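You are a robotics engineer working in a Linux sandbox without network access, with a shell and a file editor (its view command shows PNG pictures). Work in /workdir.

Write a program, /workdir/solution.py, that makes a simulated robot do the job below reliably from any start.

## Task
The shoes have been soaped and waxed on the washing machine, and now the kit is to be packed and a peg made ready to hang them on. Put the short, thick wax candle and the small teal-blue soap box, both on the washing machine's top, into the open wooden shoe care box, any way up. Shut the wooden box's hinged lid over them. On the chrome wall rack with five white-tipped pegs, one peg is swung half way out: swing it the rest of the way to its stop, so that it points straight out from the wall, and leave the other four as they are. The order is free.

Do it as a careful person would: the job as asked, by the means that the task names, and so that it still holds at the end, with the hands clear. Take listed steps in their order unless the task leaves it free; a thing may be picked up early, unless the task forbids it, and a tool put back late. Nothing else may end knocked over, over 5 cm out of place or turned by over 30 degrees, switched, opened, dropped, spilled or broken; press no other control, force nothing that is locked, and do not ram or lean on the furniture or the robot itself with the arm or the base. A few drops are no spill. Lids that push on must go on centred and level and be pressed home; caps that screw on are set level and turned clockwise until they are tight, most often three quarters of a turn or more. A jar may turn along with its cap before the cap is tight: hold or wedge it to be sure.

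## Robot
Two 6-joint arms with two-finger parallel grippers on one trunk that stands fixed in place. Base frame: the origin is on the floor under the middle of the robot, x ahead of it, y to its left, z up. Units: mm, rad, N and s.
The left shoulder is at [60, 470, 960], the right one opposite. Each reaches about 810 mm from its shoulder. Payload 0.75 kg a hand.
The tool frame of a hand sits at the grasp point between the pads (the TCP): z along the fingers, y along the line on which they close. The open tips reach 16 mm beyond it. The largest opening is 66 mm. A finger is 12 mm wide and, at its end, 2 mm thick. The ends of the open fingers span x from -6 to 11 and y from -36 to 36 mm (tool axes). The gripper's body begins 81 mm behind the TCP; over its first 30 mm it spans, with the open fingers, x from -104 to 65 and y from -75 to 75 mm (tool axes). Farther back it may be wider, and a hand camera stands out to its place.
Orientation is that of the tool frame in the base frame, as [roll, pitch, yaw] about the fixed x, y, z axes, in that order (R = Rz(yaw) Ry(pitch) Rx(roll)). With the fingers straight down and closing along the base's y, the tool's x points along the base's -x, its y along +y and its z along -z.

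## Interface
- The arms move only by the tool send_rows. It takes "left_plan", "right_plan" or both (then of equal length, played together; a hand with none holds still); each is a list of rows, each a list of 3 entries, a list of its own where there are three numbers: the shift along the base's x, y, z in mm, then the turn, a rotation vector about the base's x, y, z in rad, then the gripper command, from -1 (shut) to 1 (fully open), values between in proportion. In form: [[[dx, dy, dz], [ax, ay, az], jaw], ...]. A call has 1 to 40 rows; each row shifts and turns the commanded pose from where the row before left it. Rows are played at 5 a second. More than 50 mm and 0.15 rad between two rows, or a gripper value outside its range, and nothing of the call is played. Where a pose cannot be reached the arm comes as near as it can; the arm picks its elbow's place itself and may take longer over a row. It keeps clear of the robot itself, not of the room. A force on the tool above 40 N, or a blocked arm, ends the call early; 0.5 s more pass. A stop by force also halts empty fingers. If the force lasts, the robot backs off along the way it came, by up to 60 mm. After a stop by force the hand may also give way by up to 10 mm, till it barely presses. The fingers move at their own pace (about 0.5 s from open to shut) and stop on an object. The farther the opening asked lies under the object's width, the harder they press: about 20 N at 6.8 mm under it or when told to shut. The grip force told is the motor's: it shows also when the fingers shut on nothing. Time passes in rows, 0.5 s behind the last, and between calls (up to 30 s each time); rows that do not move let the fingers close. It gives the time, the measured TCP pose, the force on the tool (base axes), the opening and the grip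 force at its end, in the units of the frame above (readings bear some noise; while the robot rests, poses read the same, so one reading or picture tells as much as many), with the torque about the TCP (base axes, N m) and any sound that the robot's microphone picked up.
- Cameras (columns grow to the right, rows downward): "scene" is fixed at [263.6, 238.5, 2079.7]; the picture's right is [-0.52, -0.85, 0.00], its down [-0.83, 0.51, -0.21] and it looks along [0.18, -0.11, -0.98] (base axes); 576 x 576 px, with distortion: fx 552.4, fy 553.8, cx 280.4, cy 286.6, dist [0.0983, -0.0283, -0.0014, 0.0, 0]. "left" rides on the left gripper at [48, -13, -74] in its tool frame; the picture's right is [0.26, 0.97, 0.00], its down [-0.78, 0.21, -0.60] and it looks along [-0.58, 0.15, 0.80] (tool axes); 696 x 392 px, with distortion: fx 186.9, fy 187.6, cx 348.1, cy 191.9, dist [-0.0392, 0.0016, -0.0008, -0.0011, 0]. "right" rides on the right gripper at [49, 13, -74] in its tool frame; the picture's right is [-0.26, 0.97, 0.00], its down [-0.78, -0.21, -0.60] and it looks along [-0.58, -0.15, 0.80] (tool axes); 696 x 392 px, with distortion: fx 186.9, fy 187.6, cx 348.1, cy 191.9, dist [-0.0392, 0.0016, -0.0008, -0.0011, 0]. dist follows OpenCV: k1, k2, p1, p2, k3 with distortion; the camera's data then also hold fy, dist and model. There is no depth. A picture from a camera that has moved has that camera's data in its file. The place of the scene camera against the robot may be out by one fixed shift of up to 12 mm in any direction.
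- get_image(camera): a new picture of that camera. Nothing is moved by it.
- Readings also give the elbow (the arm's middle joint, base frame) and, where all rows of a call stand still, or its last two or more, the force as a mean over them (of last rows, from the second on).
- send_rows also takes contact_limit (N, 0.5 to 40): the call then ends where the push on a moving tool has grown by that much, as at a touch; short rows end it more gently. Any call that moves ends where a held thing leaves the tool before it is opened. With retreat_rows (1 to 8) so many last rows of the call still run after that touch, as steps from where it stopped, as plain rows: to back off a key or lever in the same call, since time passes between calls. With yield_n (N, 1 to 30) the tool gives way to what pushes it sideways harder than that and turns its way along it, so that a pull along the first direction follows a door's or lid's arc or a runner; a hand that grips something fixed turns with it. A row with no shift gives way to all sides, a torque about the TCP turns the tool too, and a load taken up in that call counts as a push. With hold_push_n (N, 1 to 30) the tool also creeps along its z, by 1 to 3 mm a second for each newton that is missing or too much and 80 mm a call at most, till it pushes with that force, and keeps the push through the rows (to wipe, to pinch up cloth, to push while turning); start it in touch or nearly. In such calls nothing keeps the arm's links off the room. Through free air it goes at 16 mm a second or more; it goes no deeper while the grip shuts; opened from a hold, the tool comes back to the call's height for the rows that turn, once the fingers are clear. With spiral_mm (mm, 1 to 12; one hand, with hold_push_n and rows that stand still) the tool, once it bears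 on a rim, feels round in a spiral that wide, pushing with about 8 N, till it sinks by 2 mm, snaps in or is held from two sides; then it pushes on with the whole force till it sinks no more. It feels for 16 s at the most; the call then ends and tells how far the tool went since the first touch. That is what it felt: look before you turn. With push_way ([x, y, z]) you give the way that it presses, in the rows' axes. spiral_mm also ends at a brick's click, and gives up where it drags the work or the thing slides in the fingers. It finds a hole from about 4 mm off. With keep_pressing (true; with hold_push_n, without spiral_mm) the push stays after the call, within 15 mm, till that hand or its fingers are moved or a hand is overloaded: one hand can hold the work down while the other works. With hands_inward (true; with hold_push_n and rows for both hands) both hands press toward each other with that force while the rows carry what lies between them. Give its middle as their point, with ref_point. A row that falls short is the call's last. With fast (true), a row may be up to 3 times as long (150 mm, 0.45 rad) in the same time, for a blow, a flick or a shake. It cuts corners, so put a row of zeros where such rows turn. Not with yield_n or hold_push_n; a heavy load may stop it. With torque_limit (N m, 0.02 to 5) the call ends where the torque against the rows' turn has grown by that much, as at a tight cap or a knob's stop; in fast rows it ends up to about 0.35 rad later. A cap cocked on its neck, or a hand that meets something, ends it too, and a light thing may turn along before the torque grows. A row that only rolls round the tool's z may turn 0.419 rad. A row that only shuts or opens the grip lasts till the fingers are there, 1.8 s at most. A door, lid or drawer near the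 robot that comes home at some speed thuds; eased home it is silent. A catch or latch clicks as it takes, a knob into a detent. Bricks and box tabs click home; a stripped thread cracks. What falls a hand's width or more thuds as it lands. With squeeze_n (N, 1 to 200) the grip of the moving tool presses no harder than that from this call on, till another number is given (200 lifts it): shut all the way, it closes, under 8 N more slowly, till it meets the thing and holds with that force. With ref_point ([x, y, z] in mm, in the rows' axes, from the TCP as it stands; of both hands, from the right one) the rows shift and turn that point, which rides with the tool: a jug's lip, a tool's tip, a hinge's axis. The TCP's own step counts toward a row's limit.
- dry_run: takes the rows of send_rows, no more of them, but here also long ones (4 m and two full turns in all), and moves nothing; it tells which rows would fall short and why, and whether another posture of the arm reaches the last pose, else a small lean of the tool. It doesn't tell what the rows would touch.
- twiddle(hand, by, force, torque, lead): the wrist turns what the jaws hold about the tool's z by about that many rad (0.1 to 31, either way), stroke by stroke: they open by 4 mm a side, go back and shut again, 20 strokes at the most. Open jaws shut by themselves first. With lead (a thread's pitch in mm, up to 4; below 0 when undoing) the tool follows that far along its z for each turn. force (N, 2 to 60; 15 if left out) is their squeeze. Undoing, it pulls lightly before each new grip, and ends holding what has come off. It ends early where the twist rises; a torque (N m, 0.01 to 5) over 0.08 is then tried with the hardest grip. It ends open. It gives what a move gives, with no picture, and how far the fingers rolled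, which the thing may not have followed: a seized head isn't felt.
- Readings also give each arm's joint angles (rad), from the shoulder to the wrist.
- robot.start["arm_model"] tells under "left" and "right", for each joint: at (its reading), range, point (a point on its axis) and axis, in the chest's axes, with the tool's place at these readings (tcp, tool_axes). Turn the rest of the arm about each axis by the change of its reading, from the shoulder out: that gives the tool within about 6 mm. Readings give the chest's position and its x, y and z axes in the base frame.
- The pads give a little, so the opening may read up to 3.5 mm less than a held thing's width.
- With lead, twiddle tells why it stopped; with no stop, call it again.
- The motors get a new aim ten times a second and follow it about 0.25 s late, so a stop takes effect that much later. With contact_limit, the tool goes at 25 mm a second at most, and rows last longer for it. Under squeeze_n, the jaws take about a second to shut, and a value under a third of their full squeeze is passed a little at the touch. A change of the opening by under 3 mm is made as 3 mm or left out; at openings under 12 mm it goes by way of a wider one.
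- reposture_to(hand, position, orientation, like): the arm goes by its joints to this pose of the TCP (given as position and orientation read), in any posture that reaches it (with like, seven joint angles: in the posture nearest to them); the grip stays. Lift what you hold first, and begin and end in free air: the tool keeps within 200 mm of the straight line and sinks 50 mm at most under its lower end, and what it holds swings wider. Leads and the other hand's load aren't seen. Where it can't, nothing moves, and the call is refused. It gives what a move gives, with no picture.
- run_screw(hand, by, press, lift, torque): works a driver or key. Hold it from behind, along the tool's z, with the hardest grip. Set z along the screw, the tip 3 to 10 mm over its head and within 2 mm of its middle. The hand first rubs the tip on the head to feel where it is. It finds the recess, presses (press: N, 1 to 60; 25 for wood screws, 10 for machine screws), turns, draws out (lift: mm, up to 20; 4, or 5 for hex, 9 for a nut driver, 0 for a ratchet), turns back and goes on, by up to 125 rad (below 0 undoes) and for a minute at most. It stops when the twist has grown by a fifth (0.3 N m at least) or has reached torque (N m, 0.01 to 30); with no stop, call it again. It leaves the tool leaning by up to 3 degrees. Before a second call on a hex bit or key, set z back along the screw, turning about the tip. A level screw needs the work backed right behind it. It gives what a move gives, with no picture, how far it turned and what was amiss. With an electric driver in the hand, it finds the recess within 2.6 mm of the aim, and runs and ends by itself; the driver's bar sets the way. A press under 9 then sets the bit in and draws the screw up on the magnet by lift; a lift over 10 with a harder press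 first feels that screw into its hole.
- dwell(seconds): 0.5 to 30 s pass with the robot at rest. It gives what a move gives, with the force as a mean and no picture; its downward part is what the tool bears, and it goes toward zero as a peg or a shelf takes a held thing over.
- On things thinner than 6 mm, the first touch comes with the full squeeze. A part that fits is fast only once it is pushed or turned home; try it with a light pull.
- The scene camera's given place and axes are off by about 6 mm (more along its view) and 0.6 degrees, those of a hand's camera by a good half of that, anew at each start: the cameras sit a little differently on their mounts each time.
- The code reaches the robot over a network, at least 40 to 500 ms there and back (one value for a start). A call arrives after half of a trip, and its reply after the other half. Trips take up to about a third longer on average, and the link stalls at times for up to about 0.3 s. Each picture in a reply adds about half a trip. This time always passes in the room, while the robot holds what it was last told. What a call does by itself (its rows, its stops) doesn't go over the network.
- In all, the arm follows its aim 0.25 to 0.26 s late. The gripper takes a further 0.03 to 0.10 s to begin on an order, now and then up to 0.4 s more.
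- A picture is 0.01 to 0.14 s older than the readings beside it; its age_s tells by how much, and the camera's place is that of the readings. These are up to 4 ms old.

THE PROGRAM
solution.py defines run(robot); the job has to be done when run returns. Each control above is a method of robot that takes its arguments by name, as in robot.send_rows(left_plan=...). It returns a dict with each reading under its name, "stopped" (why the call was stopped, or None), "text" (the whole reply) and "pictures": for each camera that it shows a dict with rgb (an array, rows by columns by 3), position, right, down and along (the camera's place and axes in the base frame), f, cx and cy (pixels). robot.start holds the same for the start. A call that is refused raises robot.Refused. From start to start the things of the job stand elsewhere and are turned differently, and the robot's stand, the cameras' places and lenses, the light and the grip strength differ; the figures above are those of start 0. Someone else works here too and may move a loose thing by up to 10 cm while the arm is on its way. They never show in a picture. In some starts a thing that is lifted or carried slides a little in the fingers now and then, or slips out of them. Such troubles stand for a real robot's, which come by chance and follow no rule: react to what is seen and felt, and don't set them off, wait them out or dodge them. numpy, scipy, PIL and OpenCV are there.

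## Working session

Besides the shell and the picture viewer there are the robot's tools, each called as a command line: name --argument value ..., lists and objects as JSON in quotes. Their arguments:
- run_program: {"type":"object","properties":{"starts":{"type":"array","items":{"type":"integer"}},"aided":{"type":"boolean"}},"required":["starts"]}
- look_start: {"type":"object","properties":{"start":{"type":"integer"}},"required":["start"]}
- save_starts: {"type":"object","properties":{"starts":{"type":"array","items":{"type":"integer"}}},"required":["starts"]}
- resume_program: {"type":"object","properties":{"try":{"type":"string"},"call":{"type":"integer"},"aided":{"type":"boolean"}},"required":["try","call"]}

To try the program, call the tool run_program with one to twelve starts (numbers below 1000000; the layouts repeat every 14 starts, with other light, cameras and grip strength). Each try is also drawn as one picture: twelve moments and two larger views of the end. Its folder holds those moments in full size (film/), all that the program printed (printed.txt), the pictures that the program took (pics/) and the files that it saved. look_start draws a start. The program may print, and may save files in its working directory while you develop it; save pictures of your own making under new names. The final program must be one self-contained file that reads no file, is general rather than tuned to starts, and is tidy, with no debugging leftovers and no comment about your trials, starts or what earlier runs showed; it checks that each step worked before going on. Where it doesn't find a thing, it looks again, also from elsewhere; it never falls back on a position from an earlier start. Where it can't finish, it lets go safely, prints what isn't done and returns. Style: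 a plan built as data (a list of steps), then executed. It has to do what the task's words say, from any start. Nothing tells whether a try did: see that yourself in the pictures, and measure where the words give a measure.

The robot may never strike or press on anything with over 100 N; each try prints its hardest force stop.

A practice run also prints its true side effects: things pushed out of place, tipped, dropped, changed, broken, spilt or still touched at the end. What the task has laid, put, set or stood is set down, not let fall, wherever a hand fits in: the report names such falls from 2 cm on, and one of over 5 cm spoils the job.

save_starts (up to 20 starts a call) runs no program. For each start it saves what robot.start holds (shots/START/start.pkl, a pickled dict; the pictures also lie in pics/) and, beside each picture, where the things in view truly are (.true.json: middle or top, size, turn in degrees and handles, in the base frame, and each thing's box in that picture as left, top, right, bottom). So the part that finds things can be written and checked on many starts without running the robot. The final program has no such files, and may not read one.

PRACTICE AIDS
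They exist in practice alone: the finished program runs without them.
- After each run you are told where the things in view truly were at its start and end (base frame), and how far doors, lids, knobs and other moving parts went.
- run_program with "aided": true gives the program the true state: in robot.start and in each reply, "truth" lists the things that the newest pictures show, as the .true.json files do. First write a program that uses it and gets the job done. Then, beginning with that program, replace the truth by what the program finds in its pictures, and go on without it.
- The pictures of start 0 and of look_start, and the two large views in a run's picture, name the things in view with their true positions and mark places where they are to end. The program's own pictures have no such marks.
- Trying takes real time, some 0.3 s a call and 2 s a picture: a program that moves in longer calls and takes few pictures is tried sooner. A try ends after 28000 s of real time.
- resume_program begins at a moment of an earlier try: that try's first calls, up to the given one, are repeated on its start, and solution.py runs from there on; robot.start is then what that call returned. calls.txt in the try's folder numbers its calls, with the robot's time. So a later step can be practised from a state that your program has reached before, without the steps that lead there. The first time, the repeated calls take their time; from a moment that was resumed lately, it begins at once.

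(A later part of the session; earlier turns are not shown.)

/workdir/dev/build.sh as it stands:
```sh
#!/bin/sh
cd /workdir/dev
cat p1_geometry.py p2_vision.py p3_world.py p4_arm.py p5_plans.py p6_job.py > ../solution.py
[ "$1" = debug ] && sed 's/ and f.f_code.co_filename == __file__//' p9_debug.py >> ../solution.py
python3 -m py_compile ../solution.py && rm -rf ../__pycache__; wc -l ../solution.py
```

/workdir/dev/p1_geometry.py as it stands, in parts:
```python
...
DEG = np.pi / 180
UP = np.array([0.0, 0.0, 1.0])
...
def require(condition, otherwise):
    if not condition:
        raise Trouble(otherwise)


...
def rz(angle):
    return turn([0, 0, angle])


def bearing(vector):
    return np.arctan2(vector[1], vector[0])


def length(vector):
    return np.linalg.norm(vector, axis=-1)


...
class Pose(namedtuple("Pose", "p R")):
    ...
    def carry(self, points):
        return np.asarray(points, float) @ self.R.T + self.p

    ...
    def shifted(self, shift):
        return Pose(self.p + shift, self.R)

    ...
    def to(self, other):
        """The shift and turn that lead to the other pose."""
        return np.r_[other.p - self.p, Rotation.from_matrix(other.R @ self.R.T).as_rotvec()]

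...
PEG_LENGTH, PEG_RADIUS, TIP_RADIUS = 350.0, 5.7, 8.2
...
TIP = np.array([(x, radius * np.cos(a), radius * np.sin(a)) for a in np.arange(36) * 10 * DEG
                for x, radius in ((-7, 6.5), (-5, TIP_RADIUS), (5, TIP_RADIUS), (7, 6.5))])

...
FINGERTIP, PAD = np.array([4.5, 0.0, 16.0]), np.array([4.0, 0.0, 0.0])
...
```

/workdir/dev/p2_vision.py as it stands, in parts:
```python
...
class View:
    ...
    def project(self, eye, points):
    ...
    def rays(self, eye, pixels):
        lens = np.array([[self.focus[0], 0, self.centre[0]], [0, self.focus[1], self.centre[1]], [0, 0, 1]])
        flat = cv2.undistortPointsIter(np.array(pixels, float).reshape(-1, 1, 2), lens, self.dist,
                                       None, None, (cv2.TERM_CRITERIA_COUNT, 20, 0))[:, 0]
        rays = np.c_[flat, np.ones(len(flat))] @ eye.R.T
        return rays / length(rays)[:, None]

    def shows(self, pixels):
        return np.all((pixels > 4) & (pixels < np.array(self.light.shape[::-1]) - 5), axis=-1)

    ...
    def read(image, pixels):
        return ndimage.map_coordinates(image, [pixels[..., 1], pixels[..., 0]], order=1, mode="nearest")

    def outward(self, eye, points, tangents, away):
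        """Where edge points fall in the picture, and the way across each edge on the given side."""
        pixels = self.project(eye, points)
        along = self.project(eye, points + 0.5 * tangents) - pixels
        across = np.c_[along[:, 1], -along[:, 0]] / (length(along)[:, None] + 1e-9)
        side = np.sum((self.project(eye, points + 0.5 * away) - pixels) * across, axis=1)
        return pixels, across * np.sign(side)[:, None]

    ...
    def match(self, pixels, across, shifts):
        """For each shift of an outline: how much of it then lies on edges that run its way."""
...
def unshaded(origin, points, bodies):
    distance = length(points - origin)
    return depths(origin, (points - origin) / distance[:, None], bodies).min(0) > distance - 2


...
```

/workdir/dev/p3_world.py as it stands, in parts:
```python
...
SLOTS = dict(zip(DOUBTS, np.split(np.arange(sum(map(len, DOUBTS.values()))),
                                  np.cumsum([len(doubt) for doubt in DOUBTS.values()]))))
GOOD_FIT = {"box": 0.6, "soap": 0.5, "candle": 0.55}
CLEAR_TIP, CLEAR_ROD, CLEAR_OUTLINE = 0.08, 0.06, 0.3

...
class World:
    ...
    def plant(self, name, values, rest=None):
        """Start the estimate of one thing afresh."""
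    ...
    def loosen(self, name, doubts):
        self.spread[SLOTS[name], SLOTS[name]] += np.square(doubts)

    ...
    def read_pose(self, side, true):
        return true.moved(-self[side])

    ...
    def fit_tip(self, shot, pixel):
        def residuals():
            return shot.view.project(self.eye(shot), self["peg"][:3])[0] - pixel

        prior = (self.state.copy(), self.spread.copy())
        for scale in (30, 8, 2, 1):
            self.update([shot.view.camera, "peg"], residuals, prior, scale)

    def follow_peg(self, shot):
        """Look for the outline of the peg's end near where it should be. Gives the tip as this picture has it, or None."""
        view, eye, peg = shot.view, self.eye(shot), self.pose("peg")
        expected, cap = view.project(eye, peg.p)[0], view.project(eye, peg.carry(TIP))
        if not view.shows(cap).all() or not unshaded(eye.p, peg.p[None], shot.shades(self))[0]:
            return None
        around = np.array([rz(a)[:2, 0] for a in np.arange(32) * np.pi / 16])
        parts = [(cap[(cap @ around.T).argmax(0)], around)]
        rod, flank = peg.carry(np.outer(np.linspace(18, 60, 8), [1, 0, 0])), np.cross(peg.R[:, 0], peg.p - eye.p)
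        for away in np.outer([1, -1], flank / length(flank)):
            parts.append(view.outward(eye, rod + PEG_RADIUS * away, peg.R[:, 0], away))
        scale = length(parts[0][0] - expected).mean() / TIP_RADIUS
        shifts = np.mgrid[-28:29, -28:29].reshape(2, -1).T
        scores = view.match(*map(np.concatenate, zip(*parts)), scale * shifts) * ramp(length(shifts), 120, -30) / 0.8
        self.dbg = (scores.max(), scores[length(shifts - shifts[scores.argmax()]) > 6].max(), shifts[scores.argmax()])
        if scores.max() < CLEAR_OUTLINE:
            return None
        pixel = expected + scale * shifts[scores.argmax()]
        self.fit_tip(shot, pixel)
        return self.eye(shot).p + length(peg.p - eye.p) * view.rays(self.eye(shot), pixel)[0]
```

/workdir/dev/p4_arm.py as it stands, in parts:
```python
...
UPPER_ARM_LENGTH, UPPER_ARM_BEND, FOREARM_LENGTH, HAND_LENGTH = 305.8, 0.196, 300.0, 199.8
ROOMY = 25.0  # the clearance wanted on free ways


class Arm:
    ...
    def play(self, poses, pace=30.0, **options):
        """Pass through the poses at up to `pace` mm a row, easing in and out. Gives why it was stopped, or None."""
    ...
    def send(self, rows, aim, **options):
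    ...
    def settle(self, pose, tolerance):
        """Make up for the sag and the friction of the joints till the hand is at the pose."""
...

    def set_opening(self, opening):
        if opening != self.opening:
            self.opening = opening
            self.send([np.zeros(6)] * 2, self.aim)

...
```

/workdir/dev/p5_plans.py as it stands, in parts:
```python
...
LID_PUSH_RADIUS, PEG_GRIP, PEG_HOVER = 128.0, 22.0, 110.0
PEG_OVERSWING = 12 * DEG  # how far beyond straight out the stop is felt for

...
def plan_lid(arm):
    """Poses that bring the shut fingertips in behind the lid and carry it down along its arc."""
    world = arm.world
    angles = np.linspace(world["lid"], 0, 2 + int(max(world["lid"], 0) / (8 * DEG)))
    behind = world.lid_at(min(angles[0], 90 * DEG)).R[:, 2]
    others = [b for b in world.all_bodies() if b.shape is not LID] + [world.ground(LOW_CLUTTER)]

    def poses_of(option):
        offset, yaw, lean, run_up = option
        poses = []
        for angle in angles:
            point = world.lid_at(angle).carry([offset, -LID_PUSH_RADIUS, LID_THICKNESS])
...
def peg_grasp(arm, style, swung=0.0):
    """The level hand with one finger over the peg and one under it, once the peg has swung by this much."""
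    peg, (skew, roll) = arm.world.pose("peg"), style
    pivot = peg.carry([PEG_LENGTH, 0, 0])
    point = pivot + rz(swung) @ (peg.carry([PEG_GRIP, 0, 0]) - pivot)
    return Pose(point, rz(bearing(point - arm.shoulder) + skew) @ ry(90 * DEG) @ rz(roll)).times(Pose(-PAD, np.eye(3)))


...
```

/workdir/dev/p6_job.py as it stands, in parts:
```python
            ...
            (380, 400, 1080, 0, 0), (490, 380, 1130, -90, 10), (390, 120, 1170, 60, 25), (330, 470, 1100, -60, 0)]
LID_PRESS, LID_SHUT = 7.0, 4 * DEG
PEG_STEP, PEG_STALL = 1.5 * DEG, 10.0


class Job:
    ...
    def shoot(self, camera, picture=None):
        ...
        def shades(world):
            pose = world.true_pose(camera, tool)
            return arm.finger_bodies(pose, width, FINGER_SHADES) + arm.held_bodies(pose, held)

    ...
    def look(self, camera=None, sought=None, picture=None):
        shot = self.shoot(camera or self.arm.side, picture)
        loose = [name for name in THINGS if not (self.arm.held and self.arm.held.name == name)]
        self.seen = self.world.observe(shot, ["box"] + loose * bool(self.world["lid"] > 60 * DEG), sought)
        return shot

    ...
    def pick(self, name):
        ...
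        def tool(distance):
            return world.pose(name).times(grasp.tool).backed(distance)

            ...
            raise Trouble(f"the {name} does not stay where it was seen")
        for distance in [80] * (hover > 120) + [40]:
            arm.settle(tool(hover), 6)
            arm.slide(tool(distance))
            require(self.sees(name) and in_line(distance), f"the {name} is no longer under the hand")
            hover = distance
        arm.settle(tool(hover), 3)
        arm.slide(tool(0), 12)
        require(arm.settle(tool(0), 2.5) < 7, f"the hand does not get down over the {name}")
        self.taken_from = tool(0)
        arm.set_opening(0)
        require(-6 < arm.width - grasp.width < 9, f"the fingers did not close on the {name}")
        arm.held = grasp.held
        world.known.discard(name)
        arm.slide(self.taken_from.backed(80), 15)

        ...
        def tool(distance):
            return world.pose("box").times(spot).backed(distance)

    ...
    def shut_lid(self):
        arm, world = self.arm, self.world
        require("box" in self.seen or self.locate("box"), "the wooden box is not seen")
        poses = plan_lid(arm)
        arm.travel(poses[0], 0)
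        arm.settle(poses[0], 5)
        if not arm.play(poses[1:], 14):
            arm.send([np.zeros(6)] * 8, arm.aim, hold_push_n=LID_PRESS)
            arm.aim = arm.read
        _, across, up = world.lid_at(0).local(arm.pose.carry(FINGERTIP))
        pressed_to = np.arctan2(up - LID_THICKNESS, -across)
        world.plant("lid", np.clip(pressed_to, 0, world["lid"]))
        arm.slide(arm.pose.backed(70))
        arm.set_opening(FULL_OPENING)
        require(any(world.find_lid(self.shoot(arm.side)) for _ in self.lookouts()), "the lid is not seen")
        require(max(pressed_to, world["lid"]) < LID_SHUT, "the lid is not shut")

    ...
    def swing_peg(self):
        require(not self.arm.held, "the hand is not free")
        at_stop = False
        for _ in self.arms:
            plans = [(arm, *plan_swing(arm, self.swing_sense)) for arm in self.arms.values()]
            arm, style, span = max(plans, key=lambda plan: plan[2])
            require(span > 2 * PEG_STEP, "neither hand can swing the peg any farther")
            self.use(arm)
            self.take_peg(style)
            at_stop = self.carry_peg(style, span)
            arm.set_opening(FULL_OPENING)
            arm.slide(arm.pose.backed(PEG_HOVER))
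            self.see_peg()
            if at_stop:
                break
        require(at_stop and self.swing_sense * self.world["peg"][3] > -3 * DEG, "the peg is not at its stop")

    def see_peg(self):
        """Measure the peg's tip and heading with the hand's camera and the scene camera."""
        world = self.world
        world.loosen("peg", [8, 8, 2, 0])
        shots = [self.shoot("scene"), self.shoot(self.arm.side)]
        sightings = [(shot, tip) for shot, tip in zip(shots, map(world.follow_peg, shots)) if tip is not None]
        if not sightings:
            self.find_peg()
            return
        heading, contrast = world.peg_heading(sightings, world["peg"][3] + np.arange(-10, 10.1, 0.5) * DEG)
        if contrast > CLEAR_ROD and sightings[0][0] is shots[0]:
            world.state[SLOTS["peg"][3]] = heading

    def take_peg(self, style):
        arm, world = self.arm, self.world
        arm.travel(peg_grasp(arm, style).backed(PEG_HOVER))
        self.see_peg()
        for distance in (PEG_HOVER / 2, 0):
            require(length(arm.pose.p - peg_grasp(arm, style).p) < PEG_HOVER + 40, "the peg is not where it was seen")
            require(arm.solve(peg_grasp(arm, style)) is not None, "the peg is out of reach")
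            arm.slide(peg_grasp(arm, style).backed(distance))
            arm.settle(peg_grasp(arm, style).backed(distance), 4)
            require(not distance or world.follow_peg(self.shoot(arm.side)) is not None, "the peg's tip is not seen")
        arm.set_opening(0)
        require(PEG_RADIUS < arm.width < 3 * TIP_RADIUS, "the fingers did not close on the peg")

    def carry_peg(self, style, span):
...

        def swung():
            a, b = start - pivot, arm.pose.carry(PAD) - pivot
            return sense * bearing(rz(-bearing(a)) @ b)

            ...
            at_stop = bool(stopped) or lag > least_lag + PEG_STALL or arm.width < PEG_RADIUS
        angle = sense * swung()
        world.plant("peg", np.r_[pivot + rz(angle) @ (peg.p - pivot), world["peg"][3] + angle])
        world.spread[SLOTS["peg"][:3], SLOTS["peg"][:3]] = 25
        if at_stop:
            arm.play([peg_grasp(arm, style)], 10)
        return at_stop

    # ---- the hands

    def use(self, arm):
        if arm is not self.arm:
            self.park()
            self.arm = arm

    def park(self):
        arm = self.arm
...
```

```bash
cd /workdir/dev; cat > ed.py <<'E'
def sub(f,a,b):
    s=open(f).read(); assert s.count(a)==1,(f,a,s.count(a)); open(f,'w').write(s.replace(a,b))
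def between(f,a,b,new):
    s=open(f).read(); assert s.count(a)==1,(f,a,s.count(a)); i=s.index(a); j=s.index(b,i) if b else len(s); open(f,'w').write(s[:i]+new+s[j:])
E
python3 - <<'E'
from ed import *
sub('p1_geometry.py','((-7, 6.5), (-5, TIP_RADIUS), (5, TIP_RADIUS), (7, 6.5))','((-7, 6), (-5, TIP_RADIUS), (5, TIP_RADIUS), (7, 6))')
between('p3_world.py','    def follow_peg(',None,'''    def follow_peg(self, shot):
        """Look for the outline of the peg's end near where it should be. Gives the tip as this picture has it, or None."""
        view, eye, peg = shot.view, self.eye(shot), self.pose("peg")
        expected, cap = view.project(eye, peg.p)[0], view.project(eye, peg.carry(TIP))
        if not view.shows(cap).all() or not unshaded(eye.p, peg.p[None], shot.shades(self))[0]:
            return None
        around = np.array([rz(a)[:2, 0] for a in np.arange(32) * np.pi / 16])
        rim, offsets = cap[(cap @ around.T).argmax(0)], np.mgrid[-28:29, -28:29].reshape(2, -1).T
        shifts = offsets * length(rim - expected).mean() / TIP_RADIUS
        scores = view.match(rim, around, shifts) * (1 - (length(offsets) / 50) ** 2)
        rod, flank = peg.carry(np.outer(np.linspace(18, 60, 8), [1, 0, 0])), np.cross(peg.R[:, 0], peg.p - eye.p)
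        for away in np.outer([1, -1], flank / length(flank)):
            scores *= (0.1 + view.match(*view.outward(eye, rod + PEG_RADIUS * away, peg.R[:, 0], away), shifts)) ** 0.25
        if scores.max() < CLEAR_OUTLINE:
            return None
        pixel = expected + shifts[scores.argmax()]
        self.loosen("peg", [5, 5, 4, 0])
        self.fit_tip(shot, pixel)
        return self.eye(shot).p + length(peg.p - eye.p) * view.rays(self.eye(shot), pixel)[0]
''')
sub('p3_world.py','0.08, 0.06, 0.3','0.08, 0.06, 0.27')
sub('p4_arm.py','''ROOMY = 25.0  # the clearance wanted on free ways
''','''ROOMY = 25.0  # the clearance wanted on free ways
CREEP_STEP = 2.0
''')
sub('p4_arm.py','''    def set_opening(''','''    def creep(self, poses):
        """Go through poses a short step apart till the hand no longer follows. Tells whether it was thus held up."""
        places = [self.read.p]
        for count, pose in enumerate(poses):
            aim = self.world.read_pose(self.side, pose)
            way = self.aim.to(aim)
            if self.send([way / 2] * 2, aim):
                return True
            places.append(self.read.p)
            if count > 4 and (places[-1] - places[-3]) @ way[:3] < 0.7 * way[:3] @ way[:3]:
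                return True
        return False

    def set_opening(''')
sub('p5_plans.py','''    angles = np.linspace(world["lid"], 0, 2 + int(max(world["lid"], 0) / (8 * DEG)))''','''    angles = np.linspace(max(world["lid"], LID_AJAR), LID_AJAR, 2 + int(max(world["lid"], 0) / (8 * DEG)))''')
sub('p5_plans.py','''PEG_OVERSWING =''','''LID_AJAR = 2 * DEG  # from here on the lid is eased home
PEG_OVERSWING =''')
sub('p5_plans.py','carry it down along its arc."""','carry it down its arc till it is nearly shut."""')
sub('p6_job.py','''LID_PRESS, LID_SHUT = 7.0, 4 * DEG
PEG_STEP, PEG_STALL = 1.5 * DEG, 10.0
''','''LID_SHUT, PEG_STRAIGHT = 4 * DEG, 3 * DEG  # how near to shut and to straight out they must be
''')
sub('p6_job.py','''        if not arm.play(poses[1:], 14):
            arm.send([np.zeros(6)] * 8, arm.aim, hold_push_n=LID_PRESS)
            arm.aim = arm.read
''','''        if not arm.play(poses[1:], 14):
            arm.creep(poses[-1].shifted(-depth * UP) for depth in np.arange(1, 25) * CREEP_STEP)
        arm.aim = arm.read
''')
sub('p6_job.py','span > 2 * PEG_STEP','span > 2 * DEG')
sub('p6_job.py','> -3 * DEG, "the peg is not at','> -PEG_STRAIGHT, "the peg is not at')
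sub('p6_job.py','''        world.loosen("peg", [8, 8, 2, 0])
''','')
sub('p6_job.py','''            require(not distance or world.follow_peg(self.shoot(arm.side)) is not None, "the peg's tip is not seen")
''','''            if distance:
                world.follow_peg(self.shoot(arm.side))
''')
between('p6_job.py','''        def swung():''','''    # ---- the hands''','''        brisk, step = np.clip(-sense * world["peg"][3] - PEG_STRAIGHT / 2, 0, span), CREEP_STEP / PEG_LENGTH
        at_stop = (arm.play([peg_grasp(arm, style, sense * angle) for angle in np.linspace(0, brisk, 20)], 14)
                   or arm.creep([peg_grasp(arm, style, sense * angle) for angle in np.arange(brisk + step, span, step)]))
        require(arm.width > PEG_RADIUS, "the peg slipped out of the fingers")
        angle = bearing(rz(-bearing(start - pivot)) @ (arm.pose.carry(PAD) - pivot))
        world.plant("peg", np.r_[pivot + rz(angle) @ (peg.p - pivot), world["peg"][3] + angle])
        world.spread[SLOTS["peg"][:3], SLOTS["peg"][:3]] = 25
        return bool(at_stop)

''')
sub('p6_job.py','''        require(arm.settle(tool(0), 2.5) < 7, f"the hand does not get down over the {name}")
''','''        require(arm.settle(tool(0), 2.5) < 7, f"the hand does not get down over the {name}")
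        self.look()
        require(length(arm.pose.p - tool(0).p) < 12, f"the {name} is no longer between the fingers")
''')
E
./build.sh debug; python3 dbg3.py 006 72 73 76 90 91 | grep -v '^0 0'
```

```text
1497 ../solution.py
72 scene exp [150.4 325.5] dist 915.7948369166146 res [ 561.   193.9 1169.8] after [ 561.   193.8 1169.7] hand [ 1.  -9.2 -1.8] [ 1.  -9.4 -1.9] [-0.4  0.1  0.4] [-0.4  0.1  0.4] sd [9.1 8.9 4.1 0. ]
73 left exp [343.6 102.8] dist 168.05056885528467 res [ 562.2  195.3 1168. ] after [ 562.2  195.3 1168.1] hand [-0.  -0.1  0.4] [-0.2 -0.5  0.8] [-0.4 -0.3 -0.3] [-0.4 -0.5 -0.5] sd [9.1 8.9 4.1 0. ]
76 left exp [354.2 125.3] dist 111.13882752999899 res [ 562.2  195.4 1167.6] after [ 562.4  195.2 1167.7] hand [-0.2 -0.4  0.2] [-0.5 -0.9  0.6] [-0.4 -0.3 -0.5] [-0.3 -0.2 -0.3] sd [4.1 3.5 3.3 0. ]
90 scene exp [262.5 155.6] dist 934.2663816497493 res [ 460.   -80.4 1168.5] after [ 460.   -80.5 1169.3] hand [ 1.1 -8.9 -1.8] [ 1.2 -9.2 -1.7] [-0.4  0.1  0.4] [-0.4  0.1  0.4] sd [9.4 9.4 5.4 0. ]
91 left exp [362.9 144.3] dist 168.22657602106372 res [ 465.3  -82.7 1167.3] after [ 465.3  -82.9 1167.5] hand [-0. -0. -0.] [-0.5 -0.3  0.6] [-0.3 -0.2 -0.4] [-0.6 -0.6 -0.7] sd [9.4 9.4 5.4 0. ]
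```

run_program --starts '[0,3,4]' --aided true

```text
start 0: the program ran to its end; ended at 174 s after 112 calls; force stops 1, the hardest at 40 N; side effects: none; picture: runs/007_start0/film.png
truly, at the start (base frame, mm): pillar candle middle [307.0, 389.0, 875.0], turned 138.0 degrees; shoe care box middle [444.0, 251.0, 910.0], turned 176.0 degrees; laundry soap box middle [402.0, 380.0, 880.0], turned -6.0 degrees; shoe care box lid middle [437.0, 157.0, 1046.0], turned to 100.0 degrees (shut 0.0, open 100.0); second towel arm middle [704.0, 56.0, 1165.0], turned to 45.0 degrees (shut 0.0, open 95.0); floor rag middle [420.0, 549.0, 862.0], its own corners [[423.0, 576.0, 853.0], [490.0, 458.0, 853.0], [287.0, 563.0, 855.0], [466.0, 669.0, 856.0]], 55% lying open; spark button middle [640.0, -440.0, 1230.0], slid to -0.0 (shut 0.0, open 3.0); water heater knob middle [630.0, -310.0, 1230.0], turned to 0.0 degrees (shut 0.0, open 130.0); washing machine program dial middle [256.0, 435.0, 776.0], turned to 0.0 degrees (shut 0.0, open 315.0); washing machine soap drawer middle [347.0, 616.0, 770.0], slid to 0.0 (shut 0.0, open 200.0); washing powder bag middle [669.0, 580.0, 955.0], turned -90.0 degrees
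truly, at the end (base frame, mm): shoe care box middle [444.0, 251.0, 910.0], turned 176.0 degrees; shoe care box lid middle [444.0, 252.0, 974.0], turned to -0.0 degrees (shut 0.0, open 100.0); second towel arm middle [661.0, -63.0, 1165.0], turned to 95.0 degrees (shut 0.0, open 95.0); floor rag middle [420.0, 549.0, 862.0], its own corners [[423.0, 576.0, 853.0], [490.0, 458.0, 853.0], [287.0, 563.0, 855.0], [466.0, 669.0, 856.0]], 55% lying open; spark button middle [640.0, -440.0, 1230.0], slid to -0.0 (shut 0.0, open 3.0); water heater knob middle [630.0, -310.0, 1230.0], turned to 0.0 degrees (shut 0.0, open 130.0); washing machine program dial middle [256.0, 435.0, 776.0], turned to 0.0 degrees (shut 0.0, open 315.0); washing machine soap drawer middle [347.0, 616.0, 770.0], slid to 0.0 (shut 0.0, open 200.0); washing powder bag middle [669.0, 580.0, 955.0], turned -90.0 degrees
truly, parts that move: shoe care box lid turns from 0 (shut) to 100 (open) degrees: 100 at the start, -0 to 100 on the way, -0 at the end; second towel arm turns from 0 (shut) to 95 (open) degrees: 45 at the start, 44.4 to 95 on the way, 95 at the end; spark button slides from 0 (shut) to 3 (open) mm: -0 at the start, -0 to -0 on the way, -0 at the end; water heater knob turns from 0 (shut) to 130 (open) degrees: 0 at the start, 0 to 0 on the way, 0 at the end; washing machine program dial turns from 0 (shut) to 315 (open) degrees: 0 at the start, 0 to 0 on the way, 0 at the end; washing machine soap drawer slides from 0 (shut) to 200 (open) mm: 0 at the start, 0 to 0 on the way, 0 at the end; lowest towel arm turns from 0 (shut) to 95 (open) degrees: 0 at the start, 0 to 0 on the way, 0 at the end; middle towel arm turns from 0 (shut) to 95 (open) degrees: 0 at the start, 0 to 0 on the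 way, 0 at the end
All done.

start 3: the program ran to its end; ended at 204 s after 144 calls; force stops 0; side effects: none; picture: runs/007_start3/film.png
truly, at the start (base frame, mm): pillar candle middle [304.0, 297.0, 875.0], turned 128.0 degrees; shoe care box middle [456.0, 153.0, 910.0], turned -7.0 degrees; laundry soap box middle [506.0, 289.0, 880.0], turned -11.0 degrees; shoe care box lid middle [467.0, 247.0, 1046.0], turned to 100.0 degrees (shut 0.0, open 100.0); second towel arm middle [704.0, 6.0, 1165.0], turned to 45.0 degrees (shut 0.0, open 95.0); floor rag middle [420.0, 499.0, 862.0], its own corners [[423.0, 526.0, 853.0], [490.0, 408.0, 853.0], [287.0, 513.0, 855.0], [466.0, 619.0, 856.0]], 55% lying open; water heater knob middle [630.0, -360.0, 1230.0], turned to 0.0 degrees (shut 0.0, open 130.0); washing machine program dial middle [256.0, 385.0, 776.0], turned to 0.0 degrees (shut 0.0, open 315.0); washing machine soap drawer middle [347.0, 566.0, 770.0], slid to 0.0 (shut 0.0, open 200.0)
truly, at the end (base frame, mm): shoe care box middle [456.0, 153.0, 910.0], turned -7.0 degrees; shoe care box lid middle [456.0, 152.0, 974.0], turned to -0.0 degrees (shut 0.0, open 100.0); second towel arm middle [706.0, 8.0, 1165.0], turned to 44.0 degrees (shut 0.0, open 95.0); floor rag middle [420.0, 499.0, 862.0], its own corners [[423.0, 526.0, 853.0], [490.0, 408.0, 853.0], [287.0, 513.0, 855.0], [466.0, 619.0, 856.0]], 55% lying open; water heater knob middle [630.0, -360.0, 1230.0], turned to 0.0 degrees (shut 0.0, open 130.0); washing machine program dial middle [256.0, 385.0, 776.0], turned to 0.0 degrees (shut 0.0, open 315.0); washing machine soap drawer middle [347.0, 566.0, 770.0], slid to 0.0 (shut 0.0, open 200.0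)
truly, parts that move: shoe care box lid turns from 0 (shut) to 100 (open) degrees: 100 at the start, -0 to 100 on the way, -0 at the end; second towel arm turns from 0 (shut) to 95 (open) degrees: 45 at the start, 44 to 45 on the way, 44 at the end; water heater knob turns from 0 (shut) to 130 (open) degrees: 0 at the start, 0 to 0 on the way, 0 at the end; washing machine program dial turns from 0 (shut) to 315 (open) degrees: 0 at the start, 0 to 0 on the way, 0 at the end; washing machine soap drawer slides from 0 (shut) to 200 (open) mm: 0 at the start, 0 to 0 on the way, 0 at the end; washing machine power button slides from 0 (shut) to 2 (open) mm: -0 at the start, -0 to -0 on the way, -0 at the end; washing machine start button slides from 0 (shut) to 2 (open) mm: -0 at the start, -0 to -0 on the way, -0 at the end; lowest towel arm turns from 0 (shut) to 95 (open) degrees: 0 at the start, 0 to 0 on the way, 0 at the end
Trouble: the thing slipped out of the fingers.
  at call 18
Trouble: the thing slipped out of the fingers.
  at call 34
Trouble: the fingers did not close on the peg.
  at call 118
Trouble: the fingers did not close on the peg.
  at call 129
Trouble: the fingers did not close on the peg.
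  at call 140
Not done: swing the peg out to its stop.

start 4: the program ran to its end; ended at 179 s after 130 calls; force stops 1, the hardest at 40 N; side effects: none; picture: runs/007_start4/film.png
truly, at the start (base frame, mm): pillar candle middle [299.0, 308.0, 875.0], turned 96.0 degrees; shoe care box middle [507.0, 179.0, 910.0], turned 162.0 degrees; laundry soap box middle [398.0, 325.0, 880.0], turned 0.0 degrees; shoe care box lid middle [478.0, 89.0, 1046.0], turned to 100.0 degrees (shut 0.0, open 100.0); second towel arm middle [704.0, 6.0, 1165.0], turned to 45.0 degrees (shut 0.0, open 95.0); floor rag middle [420.0, 499.0, 862.0], its own corners [[423.0, 526.0, 853.0], [490.0, 408.0, 853.0], [287.0, 513.0, 855.0], [466.0, 619.0, 856.0]], 55% lying open; water heater knob middle [630.0, -360.0, 1230.0], turned to 0.0 degrees (shut 0.0, open 130.0); washing machine program dial middle [256.0, 385.0, 776.0], turned to 0.0 degrees (shut 0.0, open 315.0); washing machine soap drawer middle [347.0, 566.0, 770.0], slid to 0.0 (shut 0.0, open 200.0); washing powder bag middle [668.0, 530.0, 955.0], turned -90.0 degrees
truly, at the end (base frame, mm): shoe care box middle [507.0, 179.0, 910.0], turned 162.0 degrees; shoe care box lid middle [507.0, 180.0, 974.0], turned to -0.0 degrees (shut 0.0, open 100.0); second towel arm middle [661.0, -113.0, 1165.0], turned to 95.0 degrees (shut 0.0, open 95.0); floor rag middle [420.0, 499.0, 862.0], its own corners [[423.0, 526.0, 853.0], [490.0, 408.0, 853.0], [287.0, 513.0, 855.0], [466.0, 619.0, 856.0]], 55% lying open; spark button middle [640.0, -490.0, 1230.0], slid to -0.0 (shut 0.0, open 3.0); water heater knob middle [630.0, -360.0, 1230.0], turned to 0.0 degrees (shut 0.0, open 130.0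); washing machine program dial middle [256.0, 385.0, 776.0], turned to 0.0 degrees (shut 0.0, open 315.0); washing machine soap drawer middle [347.0, 566.0, 770.0], slid to 0.0 (shut 0.0, open 200.0); washing powder bag middle [668.0, 530.0, 955.0], turned -90.0 degrees
truly, parts that move: shoe care box lid turns from 0 (shut) to 100 (open) degrees: 100 at the start, -0 to 100 on the way, -0 at the end; second towel arm turns from 0 (shut) to 95 (open) degrees: 45 at the start, 45 to 95 on the way, 95 at the end; water heater knob turns from 0 (shut) to 130 (open) degrees: 0 at the start, 0 to 0 on the way, 0 at the end; washing machine program dial turns from 0 (shut) to 315 (open) degrees: 0 at the start, 0 to 0 on the way, 0 at the end; washing machine soap drawer slides from 0 (shut) to 200 (open) mm: 0 at the start, 0 to 0 on the way, 0 at the end; washing machine power button slides from 0 (shut) to 2 (open) mm: -0 at the start, -0 to -0 on the way, -0 at the end; washing machine start button slides from 0 (shut) to 2 (open) mm: -0 at the start, -0 to -0 on the way, -0 at the end; lowest towel arm turns from 0 (shut) to 95 (open) degrees: 0 at the start, 0 to 0 on the way, 0 at the end
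Trouble: the fingers did not close on the soap.
  at call 16
Trouble: the fingers did not close on the soap.
  at call 29
All done.
```

```bash
cd /workdir; cat > dev/tr.sh <<'E'
#!/bin/sh
# tr.sh RUN FROM TO
awk -v a=$2 -v b=$3 '{ if ($1 ~ /^[0-9]+$/) n=$1; if (n>=a && n<=b) print }' /workdir/runs/$1*/trace.txt | sed 's/  */ /g; s/\[ /[/g; s/ \]/]/g; s/\.\([] ]\)/\1/g; s/stops so far.*//; s/np.float64//g; s/array//g' | cut -c1-190
E
chmod +x dev/tr.sh; dev/tr.sh 007_start3 0 145
```

```text
0 LOOK scene top841 lid101 box+0.84[-20.5 -11.4] soap+0.88[-20.7 -8.5] candle+0.75[-27.6 -7.1] cpu1
1 LOOK left top847 lid101 box+0.93[-10.2 -7.2] soap-0.00[-8.6 -5.1] candle+0.78[-7.8 -4.3] cpu1
2 LOOK scene top847 lid101 box+0.84[-9.2 -7.6] soap+0.88[-8.3 -5.1] candle+0.78[-10.2 -5.8] cpu2
3 LOOK left top847 lid101 box+0.93[-8.6 -7.2] soap-0.00[-7.1 -4.8] candle+0.76[-6.9 -4.9] cpu2
4 t4 l travel<lookouts 8 [323 350 1207] lag [2 -0.1 -8.2] [0.7 1.7 0.4] F [0 1 -7] w 66.0 
5 LOOK left top847 lid100 box+0.91[-8.6 -5.9] soap+0.90[-5.1 -5.3] candle-0.00[-6.8 -4.6] cpu2
6 t6 l travel<lookouts 6 [304 258 1238] lag [3.6 -2.7 -1.7] [0.9 -0.1 0.3] F [6 -2 7] w 66.0 
7 LOOK left top848 lid100 box+0.90[-6.6 -5] soap+0.86[-5.8 -5.3] candle-0.00[-6.2 -4.5] cpu2
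8 t10 l travel<pick 12 [507 320 973] lag [-5.1 2 4.5] [-0.7 -0.9 0.7] F [-2 2 4] w 66.0 
9 LOOK left top849 lid100 box+0.90[-3.4 -2.9] soap+0.85[-2.1 0.1] candle-0.00[-5.1 -3.7] cpu3
10 t12 l settle<pick 2 [512 320 968] lag [-3.1 -2.3 -3.6] [0.6 0.7 -0.2] F [-18 2 -2] w 66.0 
11 t13 l pick<pack 4 [515 311 939] lag [3.3 3.9 4] [0.1 -0.3 0.2] F [4 1 6] w 66.0 
12 LOOK left top850 lid100 box+0.91[-2.2 -0.8] soap+0.95[-1.4 1.5] candle-0.00[-4.8 -3.4] cpu3
13 t14 l settle<pick 1 [513 308 935] lag [0.2 -0.4 -0.7] [0.1 -0.3 -0] F [2 1 5] w 66.0 
14 t16 l pick<pack 6 [509 291 900] lag [-0.4 -1.1 0.7] [-0.2 -0.1 -0] F [4 0 6] w 66.0 
15 LOOK left top850 lid100 box-0.87[-2 -0.7] soap+0.95[-0.3 1.9] candle-0.00[-4.7 -3.3] cpu3
16 t17 l set_opening<pick 2 [509 291 899] lag [-0.1 -0.7 0.3] [-0.2 -0 0] F [-1 2 8] w 49.2 
17 t19 l pick<pack 8 [514 322 946] lag [-2.6 -3.1 -26.3] [0.2 3 -0.1] F [0 -1 -11] w 41.8 
18 t23 l travel<stow 34 [500 325 1068] lag [42.4 193.3 11.2] [-27.2 34 82.7] F [-14 0 -7] w 0.0 stopped in row 6 (left hand): the held thing left the tool; the commanded pose is now the meas
TROUBLE in pack ('soap',)
19 t24 l set_opening<recover 2 [500 325 1069] lag [0 0 0.2] [-0 0.1 0] F [-12 1 -7] w 16.1 
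20 LOOK left top851 lid100 box+0.86[-2.1 -1.5] soap+0.83[0.9 -1.1] candle-0.00[-4.8 -3.5] cpu5
21 t26 l set_opening<travel 2 [500 326 1067] lag [0.5 0.1 -0.6] [0 -0.1 0.1] F [-1 -0 -1] w 65.8 
22 t28 l travel<pick 6 [487 349 1080] lag [4.5 -0.6 -7.2] [0.1 1.3 -0.5] F [20 -3 8] w 65.8 
23 LOOK left top850 lid100 box+0.84[-2.2 -2.8] soap+0.94[-2.4 -2.3] candle-0.00[-4.8 -3.7] cpu5
24 t29 l settle<pick 2 [477 348 1087] lag [-1.4 0.4 1.1] [0.3 -0.1 -0.1] F [19 -4 9] w 65.8 
25 t31 l pick<pack 8 [489 335 993] lag [-5.9 2.1 15] [-0 -2.1 0.2] F [3 0 7] w 65.8 
26 LOOK left top850 lid100 box-0.81[-2.1 -1.9] soap+0.88[-1.9 0.2] candle-0.00[-4.8 -3.6] cpu5
27 t33 l settle<pick 3 [492 333 974] lag [-3 -2 -4.7] [0.1 0 -0.8] F [-16 4 -4] w 65.8 
28 t34 l pick<pack 4 [503 329 941] lag [1.8 -0.2 2.2] [-0.4 -0.1 0.2] F [3 -1 8] w 65.8 
29 LOOK left top851 lid100 box-0.77[-2.1 -1.7] soap+0.92[-0.9 0.8] candle-0.00[-4.8 -3.6] cpu5
30 t36 l pick<pack 6 [510 326 902] lag [2 1.4 1.3] [-0.1 -0.4 0.2] F [4 0 6] w 65.8 
31 t37 l settle<pick 1 [508 324 899] lag [-0.5 -0.6 -1.1] [-0.1 0.2 0.1] F [3 -1 6] w 65.8 
32 LOOK left top851 lid100 box-0.00[-2.1 -1.8] soap+0.89[-0.8 1.3] candle-0.00[-4.8 -3.6] cpu5
33 t38 l set_opening<pick 2 [507 324 899] lag [-0.6 -0.1 -0.8] [-0.1 0.1 0.1] F [-2 1 5] w 40.8 
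34 t40 l pick<pack 8 [494 333 954] lag [-2 -2.5 -24.4] [0.3 2.6 -0.4] F [-5 1 -2] w 0.0 stopped in row 8 (left hand): the held thing left the tool; the commanded pose is now the measured one
TROUBLE in pack ('soap',)
35 t42 l set_opening<recover 2 [494 333 954] lag [0.1 0 0.1] [0 0 0] F [-6 1 -3] w 16.1 
36 LOOK left top851 lid100 box-0.80[-2.1 -1.6] soap+0.90[-0.8 1] candle-0.00[-4.8 -3.6] cpu5
37 t43 l set_opening<travel 2 [494 333 953] lag [0.2 0 0.2] [0 0 0] F [-6 1 -2] w 65.5 
38 t45 l travel<pick 8 [501 345 1093] lag [0.6 -0.1 2] [-0.1 -0.5 0.2] F [-21 5 -11] w 65.5 
39 LOOK left top851 lid100 box+0.79[-2.1 -1] soap+0.92[-0.8 -0.9] candle-0.00[-4.8 -3.6] cpu5
40 t48 l pick<pack 8 [498 333 974] lag [0.4 1.3 -6.7] [0.3 1.2 0.3] F [18 -4 3] w 65.5 
41 LOOK left top851 lid100 box-0.79[-2.1 -0.8] soap+0.94[-1.1 -0.4] candle-0.00[-4.8 -3.6] cpu6
42 t49 l settle<pick 2 [498 333 976] lag [0.8 0.4 -4.4] [0.1 0.3 -0.5] F [19 -4 1] w 65.5 
43 t50 l pick<pack 4 [497 329 949] lag [0.1 0.6 7.8] [-0.1 -1.1 -0.1] F [11 -1 3] w 65.5 
44 LOOK left top851 lid100 box-0.77[-2.1 -0.6] soap+0.96[-0.6 0.1] candle-0.00[-4.8 -3.6] cpu6
45 t51 l settle<pick 2 [495 328 944] lag [-2.2 -1.1 3.5] [-0.4 -0.6 0] F [-17 4 -3] w 65.5 
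46 t52 l settle<pick 1 [496 327 940] lag [-0.9 -1.5 -0.5] [-0.2 0.2 -0] F [-18 3 -4] w 65.5 
47 t54 l pick<pack 6 [499 327 905] lag [3.1 2.1 4.1] [-0 -0.2 0.2] F [4 0 7] w 65.5 
48 t55 l settle<pick 1 [497 324 900] lag [0.2 -0.5 -0.8] [-0.1 -0.1 -0.1] F [4 -1 6] w 65.5 
49 LOOK left top851 lid100 box-0.00[-2.1 -0.3] soap+0.94[-1.5 0.9] candle-0.00[-4.8 -3.6] cpu6
50 t56 l set_opening<pick 2 [496 324 900] lag [-0.5 -0.5 -1.7] [0.2 -0.1 -0] F [-2 1 4] w 40.6 
51 t58 l pick<pack 8 [495 331 955] lag [-2.4 -3.1 -25.1] [0.9 2.9 -0.6] F [1 -1 -12] w 40.6 
52 t61 l withdraw<travel 8 [504 340 1081] lag [0.7 -1.5 6.5] [-0.1 -1 -0] F [-24 4 -14] w 40.6 
53 t68 l travel<stow 28 [464 129 1062] lag [1.4 -2.9 7.1] [-1 0.5 -0.6] F [2 -1 2] w 40.6 
54 LOOK scene top851 lid100 box+0.90[-4.2 -3.2] candle+0.76[-5.7 -3] cpu7
55 LOOK left top851 lid100 box+0.87[-4.1 0.2] candle-0.00[-5.6 -0.5] cpu7
56 t69 l settle<stow 2 [462 134 1040] lag [1 1.9 -14.8] [0.9 1.7 0.1] F [15 -14 6] w 40.6 
57 t70 l settle<stow 3 [461 132 1044] lag [0.4 0.1 -10.1] [1 0.9 -0.2] F [5 -4 -7] w 40.6 
58 t71 l settle<stow 2 [461 132 1051] lag [-0.1 -0.2 -3.2] [0.4 0.1 0.3] F [6 -6 -5] w 40.6 
59 t73 l stow<pack 7 [483 141 978] lag [-6 -0.6 18.8] [-1.5 -1.7 -0.1] F [6 -6 3] w 40.6 
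60 t75 l settle<stow 3 [489 143 961] lag [-0.2 1.9 1.4] [-0.3 -0.3 0.1] F [-17 15 -7] w 40.6 
61 t77 l set_down<stow 7 [501 144 928] lag [-0.1 -0.2 6.6] [-0.5 -0.1 0] F [3 -3 5] w 40.6 
62 t78 l set_opening<set_down 2 [502 145 927] lag [0.9 0.2 6.2] [-0.4 -0.3 -0.1] F [1 -3 5] w 53.5 
63 t80 l stow<pack 10 [466 134 1039] lag [5.5 1.2 -15.7] [1 1 0.1] F [-1 2 -9] w 53.5 
64 LOOK left top851 lid100 box+0.89[-3 0.4] soap+0.95[-3.2 -0.1] candle-0.00[-5 -0.5] cpu7
65 LOOK left top851 lid100 box+0.89[-2.5 0.4] soap+0.95[-3 -0.2] candle-0.00[-4.7 -0.6] cpu7
66 LOOK scene top851 lid100 box+0.91[-3 -0.1] soap+0.90[-3.9 -0.8] candle+0.77[-4.5 -0.6] cpu7
67 t82 l set_opening<travel 2 [465 133 1040] lag [2.4 0.4 -7] [0.5 0.5 0] F [-0 2 -8] w 66.0 
68 t88 l travel<pick 26 [316 339 1126] lag [4.5 -0.6 11.9] [2.2 2.6 -0.4] F [12 -6 10] w 66.0 
69 LOOK left top851 lid100 box+0.87[-4.2 -3.1] soap-0.00[-4.5 -2] candle+0.89[-3.8 -3.7] cpu8
70 t90 l settle<pick 4 [311 336 1115] lag [-0.8 0.2 0.8] [-0.1 0.5 0.3] F [12 -5 9] w 66.0 
71 t92 l pick<pack 10 [300 314 975] lag [-4.4 3.5 7.7] [-0.4 -1.3 0.5] F [1 1 7] w 66.0 
72 LOOK left top851 lid100 box-0.64[-3.9 -3.2] soap-0.00[-4.2 -2.1] candle+0.89[-2 -4.4] cpu8
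73 t93 l settle<pick 2 [302 311 963] lag [-4.9 1.5 -4.7] [0.1 0.6 -0.1] F [-10 6 -2] w 66.0 
74 t94 l settle<pick 2 [309 308 968] lag [1.9 -1.5 0.4] [-0.2 -0.1 -0.2] F [-10 4 -5] w 66.0 
75 t96 l pick<pack 5 [310 303 933] lag [5.2 -0.4 4.7] [-0.2 -0.5 -0] F [2 0 6] w 66.0 
76 LOOK left top851 lid100 box-0.48[-3.8 -3.6] soap-0.00[-4.2 -2.2] candle+0.92[-1.4 -4.7] cpu8
77 t97 l settle<pick 1 [305 302 927] lag [-0.3 -0.7 -1.3] [-0.1 0.1 0] F [4 0 6] w 66.0 
78 t99 l pick<pack 6 [304 295 891] lag [0.3 -0.5 1.6] [-0 -0.1 0.3] F [2 0 8] w 66.0 
79 LOOK left top851 lid100 box-0.26[-3.8 -3.5] soap-0.00[-4.2 -2.2] candle+0.77[-1.1 -4.2] cpu8
80 t100 l set_opening<pick 2 [304 295 891] lag [0 -0.2 0.2] [0.1 -0.1 -0] F [-1 4 9] w 42.7 
81 t102 l pick<pack 8 [305 309 954] lag [-2.7 -1.2 -13.9] [1.1 1.8 -0.3] F [0 -2 -11] w 42.7 
82 t108 l withdraw<travel 10 [311 319 1113] lag [0.3 -1.2 -0.6] [0.1 -0.1 -0.3] F [-6 1 -10] w 42.7 
83 t117 l travel<stow 40 [383 150 1069] lag [-1.5 4.9 1] [1.4 2.2 0.1] F [-14 14 -8] w 42.7 
84 t118 l travel<stow 2 [397 133 1046] lag [-1.9 3.4 -0.2] [1.3 2.1 -0.1] F [-15 15 -8] w 42.7 
85 LOOK scene top851 lid100 box+0.91[-3.5 -2.8] soap+0.95[-4.4 -2.6] cpu12
86 LOOK left top851 lid100 box+0.88[-3.7 0] soap+0.95[-4.3 -0.1] cpu12
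87 t121 l stow<pack 8 [399 132 946] lag [-0.4 -2.6 0.7] [0.6 1 0] F [5 -7 6] w 42.7 
88 t123 l set_down<stow 6 [399 134 909] lag [-0.1 -0.8 3.8] [-0 0.3 -0.2] F [2 -4 6] w 42.7 
89 t124 l set_opening<set_down 2 [399 133 908] lag [0.2 -1.1 2.7] [-0.1 0.1 -0.1] F [-4 2 1] w 55.7 
90 t127 l stow<pack 10 [401 132 1032] lag [2.2 -2.5 -13.1] [0.9 1.6 -0.5] F [-6 5 -9] w 55.7 
91 LOOK left top851 lid100 box+0.86[-2.4 0.1] soap+0.95[-3.5 0.3] candle+0.76[-2.8 0.5] cpu12
92 t128 l set_opening<travel 2 [401 132 1032] lag [1.5 -0.8 -5.8] [0.5 0.7 -0.1] F [7 -8 1] w 0.0 
93 t132 l travel<shut_lid 14 [422 312 1110] lag [4.8 -3 -2] [1.6 0.7 -0.4] F [19 -8 10] w 0.0 
94 t133 l settle<shut_lid 2 [417 316 1113] lag [0.1 0.9 1] [-0 -0 0.3] F [18 -7 10] w 0.0 
95 t138 l shut_lid<_attempt2 22 [387 111 1012] lag [-4.3 3.8 12.3] [-1.3 -1.3 0.8] F [2 -1 8] w 0.0 
96 t139 l creep<shut_lid 2 [387 111 1010] lag [-4.4 3.7 12.5] [-1.4 -1.2 0.7] F [2 -2 6] w 0.0 
97 t140 l creep<shut_lid 2 [387 110 1009] lag [-4.1 3.1 12.9] [-1.5 -1.2 0.6] F [3 -1 7] w 0.0 
98 t141 l creep<shut_lid 2 [386 110 1006] lag [-4.5 3.6 12.4] [-1.1 -1.3 0.4] F [3 -2 6] w 0.0 
99 t142 l creep<shut_lid 2 [386 111 1002] lag [-4.9 3.9 10.6] [-1 -1.3 0.4] F [4 -3 6] w 0.0 
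100 t142 l creep<shut_lid 2 [386 110 1002] lag [-4.6 3.5 12.1] [-1.1 -1.3 0.4] F [4 -3 7] w 0.0 
101 t144 l creep<shut_lid 2 [386 110 999] lag [-4.6 3.6 11.7] [-1.1 -1.3 0.3] F [4 -3 6] w 0.0 
102 t144 l creep<shut_lid 2 [387 110 998] lag [-4.3 3.4 12.5] [-1.2 -1.4 0.3] F [2 -3 6] w 0.0 
103 t146 l creep<shut_lid 2 [387 110 997] lag [-4.4 2.9 13.6] [-1.3 -1.4 0.3] F [3 -3 8] w 0.0 
104 t146 l creep<shut_lid 2 [386 110 995] lag [-4.4 3.2 13.8] [-1.2 -1.3 0.3] F [6 -5 12] w 0.0 
105 t147 l creep<shut_lid 2 [386 110 995] lag [-4.4 3.2 15.7] [-1.2 -1.3 0.3] F [8 -7 16] w 0.0 
106 t148 l creep<shut_lid 2 [386 110 996] lag [-4.4 3.4 17.8] [-1.6 -1.5 0.3] F [9 -9 18] w 0.0 
107 t150 l shut_lid<_attempt2 6 [384 113 1057] lag [-0.5 0.9 -8.9] [0.4 0.4 -0.3] F [-16 16 -10] w 0.0 
108 t152 l set_opening<shut_lid 2 [384 113 1056] lag [-0.1 0.4 -5] [0.5 0.4 0.2] F [-10 11 -6] w 65.5 
109 t154 l travel<lookouts 10 [324 347 1211] lag [3.6 -3.2 -4.1] [0.5 1.2 -0] F [9 -4 12] w 65.5 
 find_lid (True, (0.4))
111 t159 l travel<take_peg 18 [466 152 1179] lag [-0.8 2.2 3.4] [-0.2 -0.2 -0.3] F [1 -1 5] w 65.5 
 follow_peg [560.4 144.4 1176.2]
 follow_peg [558 141.2 1181.2]
 see_peg (([558 , 141.6, 1180.9]), (-45.5), 45.0)
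114 t161 l take_peg<swing_peg 5 [515 135 1175] lag [-3.8 -1.3 -5.7] [0.7 0.8 -0.9] F [-12 10 -3] w 65.5 
115 t162 l settle<take_peg 2 [519 134 1178] lag [0.2 -1.8 -3.4] [0.1 0.4 -0.5] F [-11 11 -2] w 65.5 
 follow_peg None
117 t164 l take_peg<swing_peg 5 [574 123 1180] lag [1.3 1.3 -1] [0.1 -0.2 0.4] F [-14 10 -3] w 65.5 
118 t165 l set_opening<take_peg 2 [575 123 1179] lag [1.7 0.5 -1.5] [-0.1 0.1 0.2] F [-12 8 -3] w 0.0 
TROUBLE in swing_peg ()
119 t167 l set_opening<recover 2 [575 123 1179] lag [1.7 0.5 -1.4] [-0.1 0.1 0.2] F [-0 -0 -0] w 16.1 
120 t169 l withdraw<recover 7 [496 140 1167] lag [8.6 -5.7 -12.3] [1 0.4 -0.1] F [12 -11 -0] w 16.1 
121 t172 l set_opening<travel 2 [496 140 1167] lag [3.8 -2.6 -6.5] [0.4 0.3 -0.2] F [0 -1 2] w 66.0 
122 t173 l travel<take_peg 3 [469 147 1178] lag [2.6 -2.7 -3.1] [0.4 0.1 -0.1] F [12 -11 1] w 66.0 
 follow_peg [559.4 144.5 1180.9]
 follow_peg [555.5 141.2 1196.5]
 see_peg (([558.5, 143 , 1182.1]), (-45.5), 45.0)
125 t175 l take_peg<swing_peg 5 [514 142 1190] lag [-5.3 4.3 7.7] [-0.9 -0.3 0.1] F [-12 9 -4] w 66.0 
126 t176 l settle<take_peg 2 [521 137 1182] lag [1.1 -0.3 -0.1] [-0 -0.2 -0] F [-13 10 -2] w 66.0 
 follow_peg None
128 t178 l take_peg<swing_peg 5 [574 124 1181] lag [0.9 0.5 -1.4] [-0.3 -0.2 -0] F [-14 10 -4] w 66.0 
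129 t179 l set_opening<take_peg 2 [574 123 1180] lag [1.2 -0.2 -1.3] [0.1 0.4 -0] F [-11 8 -2] w 0.0 
TROUBLE in swing_peg ()
130 t181 l set_opening<recover 2 [575 123 1180] lag [1.3 -0.2 -1.3] [0.1 0.5 -0] F [0 -1 -1] w 16.1 
131 t183 l withdraw<recover 7 [495 141 1169] lag [7.6 -5.1 -11.5] [1.3 0.9 -0] F [11 -8 -1] w 16.1 
132 t185 l set_opening<travel 2 [495 141 1168] lag [3.4 -2.6 -7.2] [0.8 0.9 0.2] F [0 -0 -1] w 66.0 
133 t186 l travel<take_peg 3 [470 148 1178] lag [3.4 -3.1 -4] [0.7 0.4 0.1] F [12 -11 3] w 66.0 
 follow_peg [560.8 145.4 1182.3]
 follow_peg [555.8 139.8 1197.1]
 see_peg (([559.9, 144.4, 1184.4]), (-45.5), 44.6)
136 t188 l take_peg<swing_peg 5 [514 142 1193] lag [-6.7 3.7 8.7] [-0.8 -0.7 0] F [-12 10 -4] w 66.0 
137 t189 l settle<take_peg 2 [522 139 1185] lag [0.4 -0.1 0.1] [-0.1 0.2 -0.1] F [-13 8 -4] w 66.0 
 follow_peg None
139 t191 l take_peg<swing_peg 5 [575 126 1184] lag [0.3 0.7 -0.4] [-0.3 0.2 -0.1] F [-14 10 -4] w 66.0 
140 t192 l set_opening<take_peg 2 [575 125 1183] lag [0.9 -0.4 -1.1] [0.2 -0 -0] F [-10 7 -2] w 0.0 
TROUBLE in swing_peg ()
141 t194 l set_opening<recover 2 [575 125 1183] lag [1 -0.4 -1] [0.2 -0 -0] F [-0 0 -1] w 16.1 
142 t196 l withdraw<recover 7 [497 142 1171] lag [8.8 -5.2 -12.1] [1.3 0.8 -0.2] F [13 -11 0] w 16.1 
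143 t199 l set_opening<travel 2 [497 142 1172] lag [4 -2.8 -5.9] [0.4 0.3 -0.1] F [2 -1 1] w 66.0 
144 t204 l travel<park 21 [303 472 1164] lag [2.7 2.1 5.5] [1.9 2 0.6] F [2 -2 -9] w 66.0 
```

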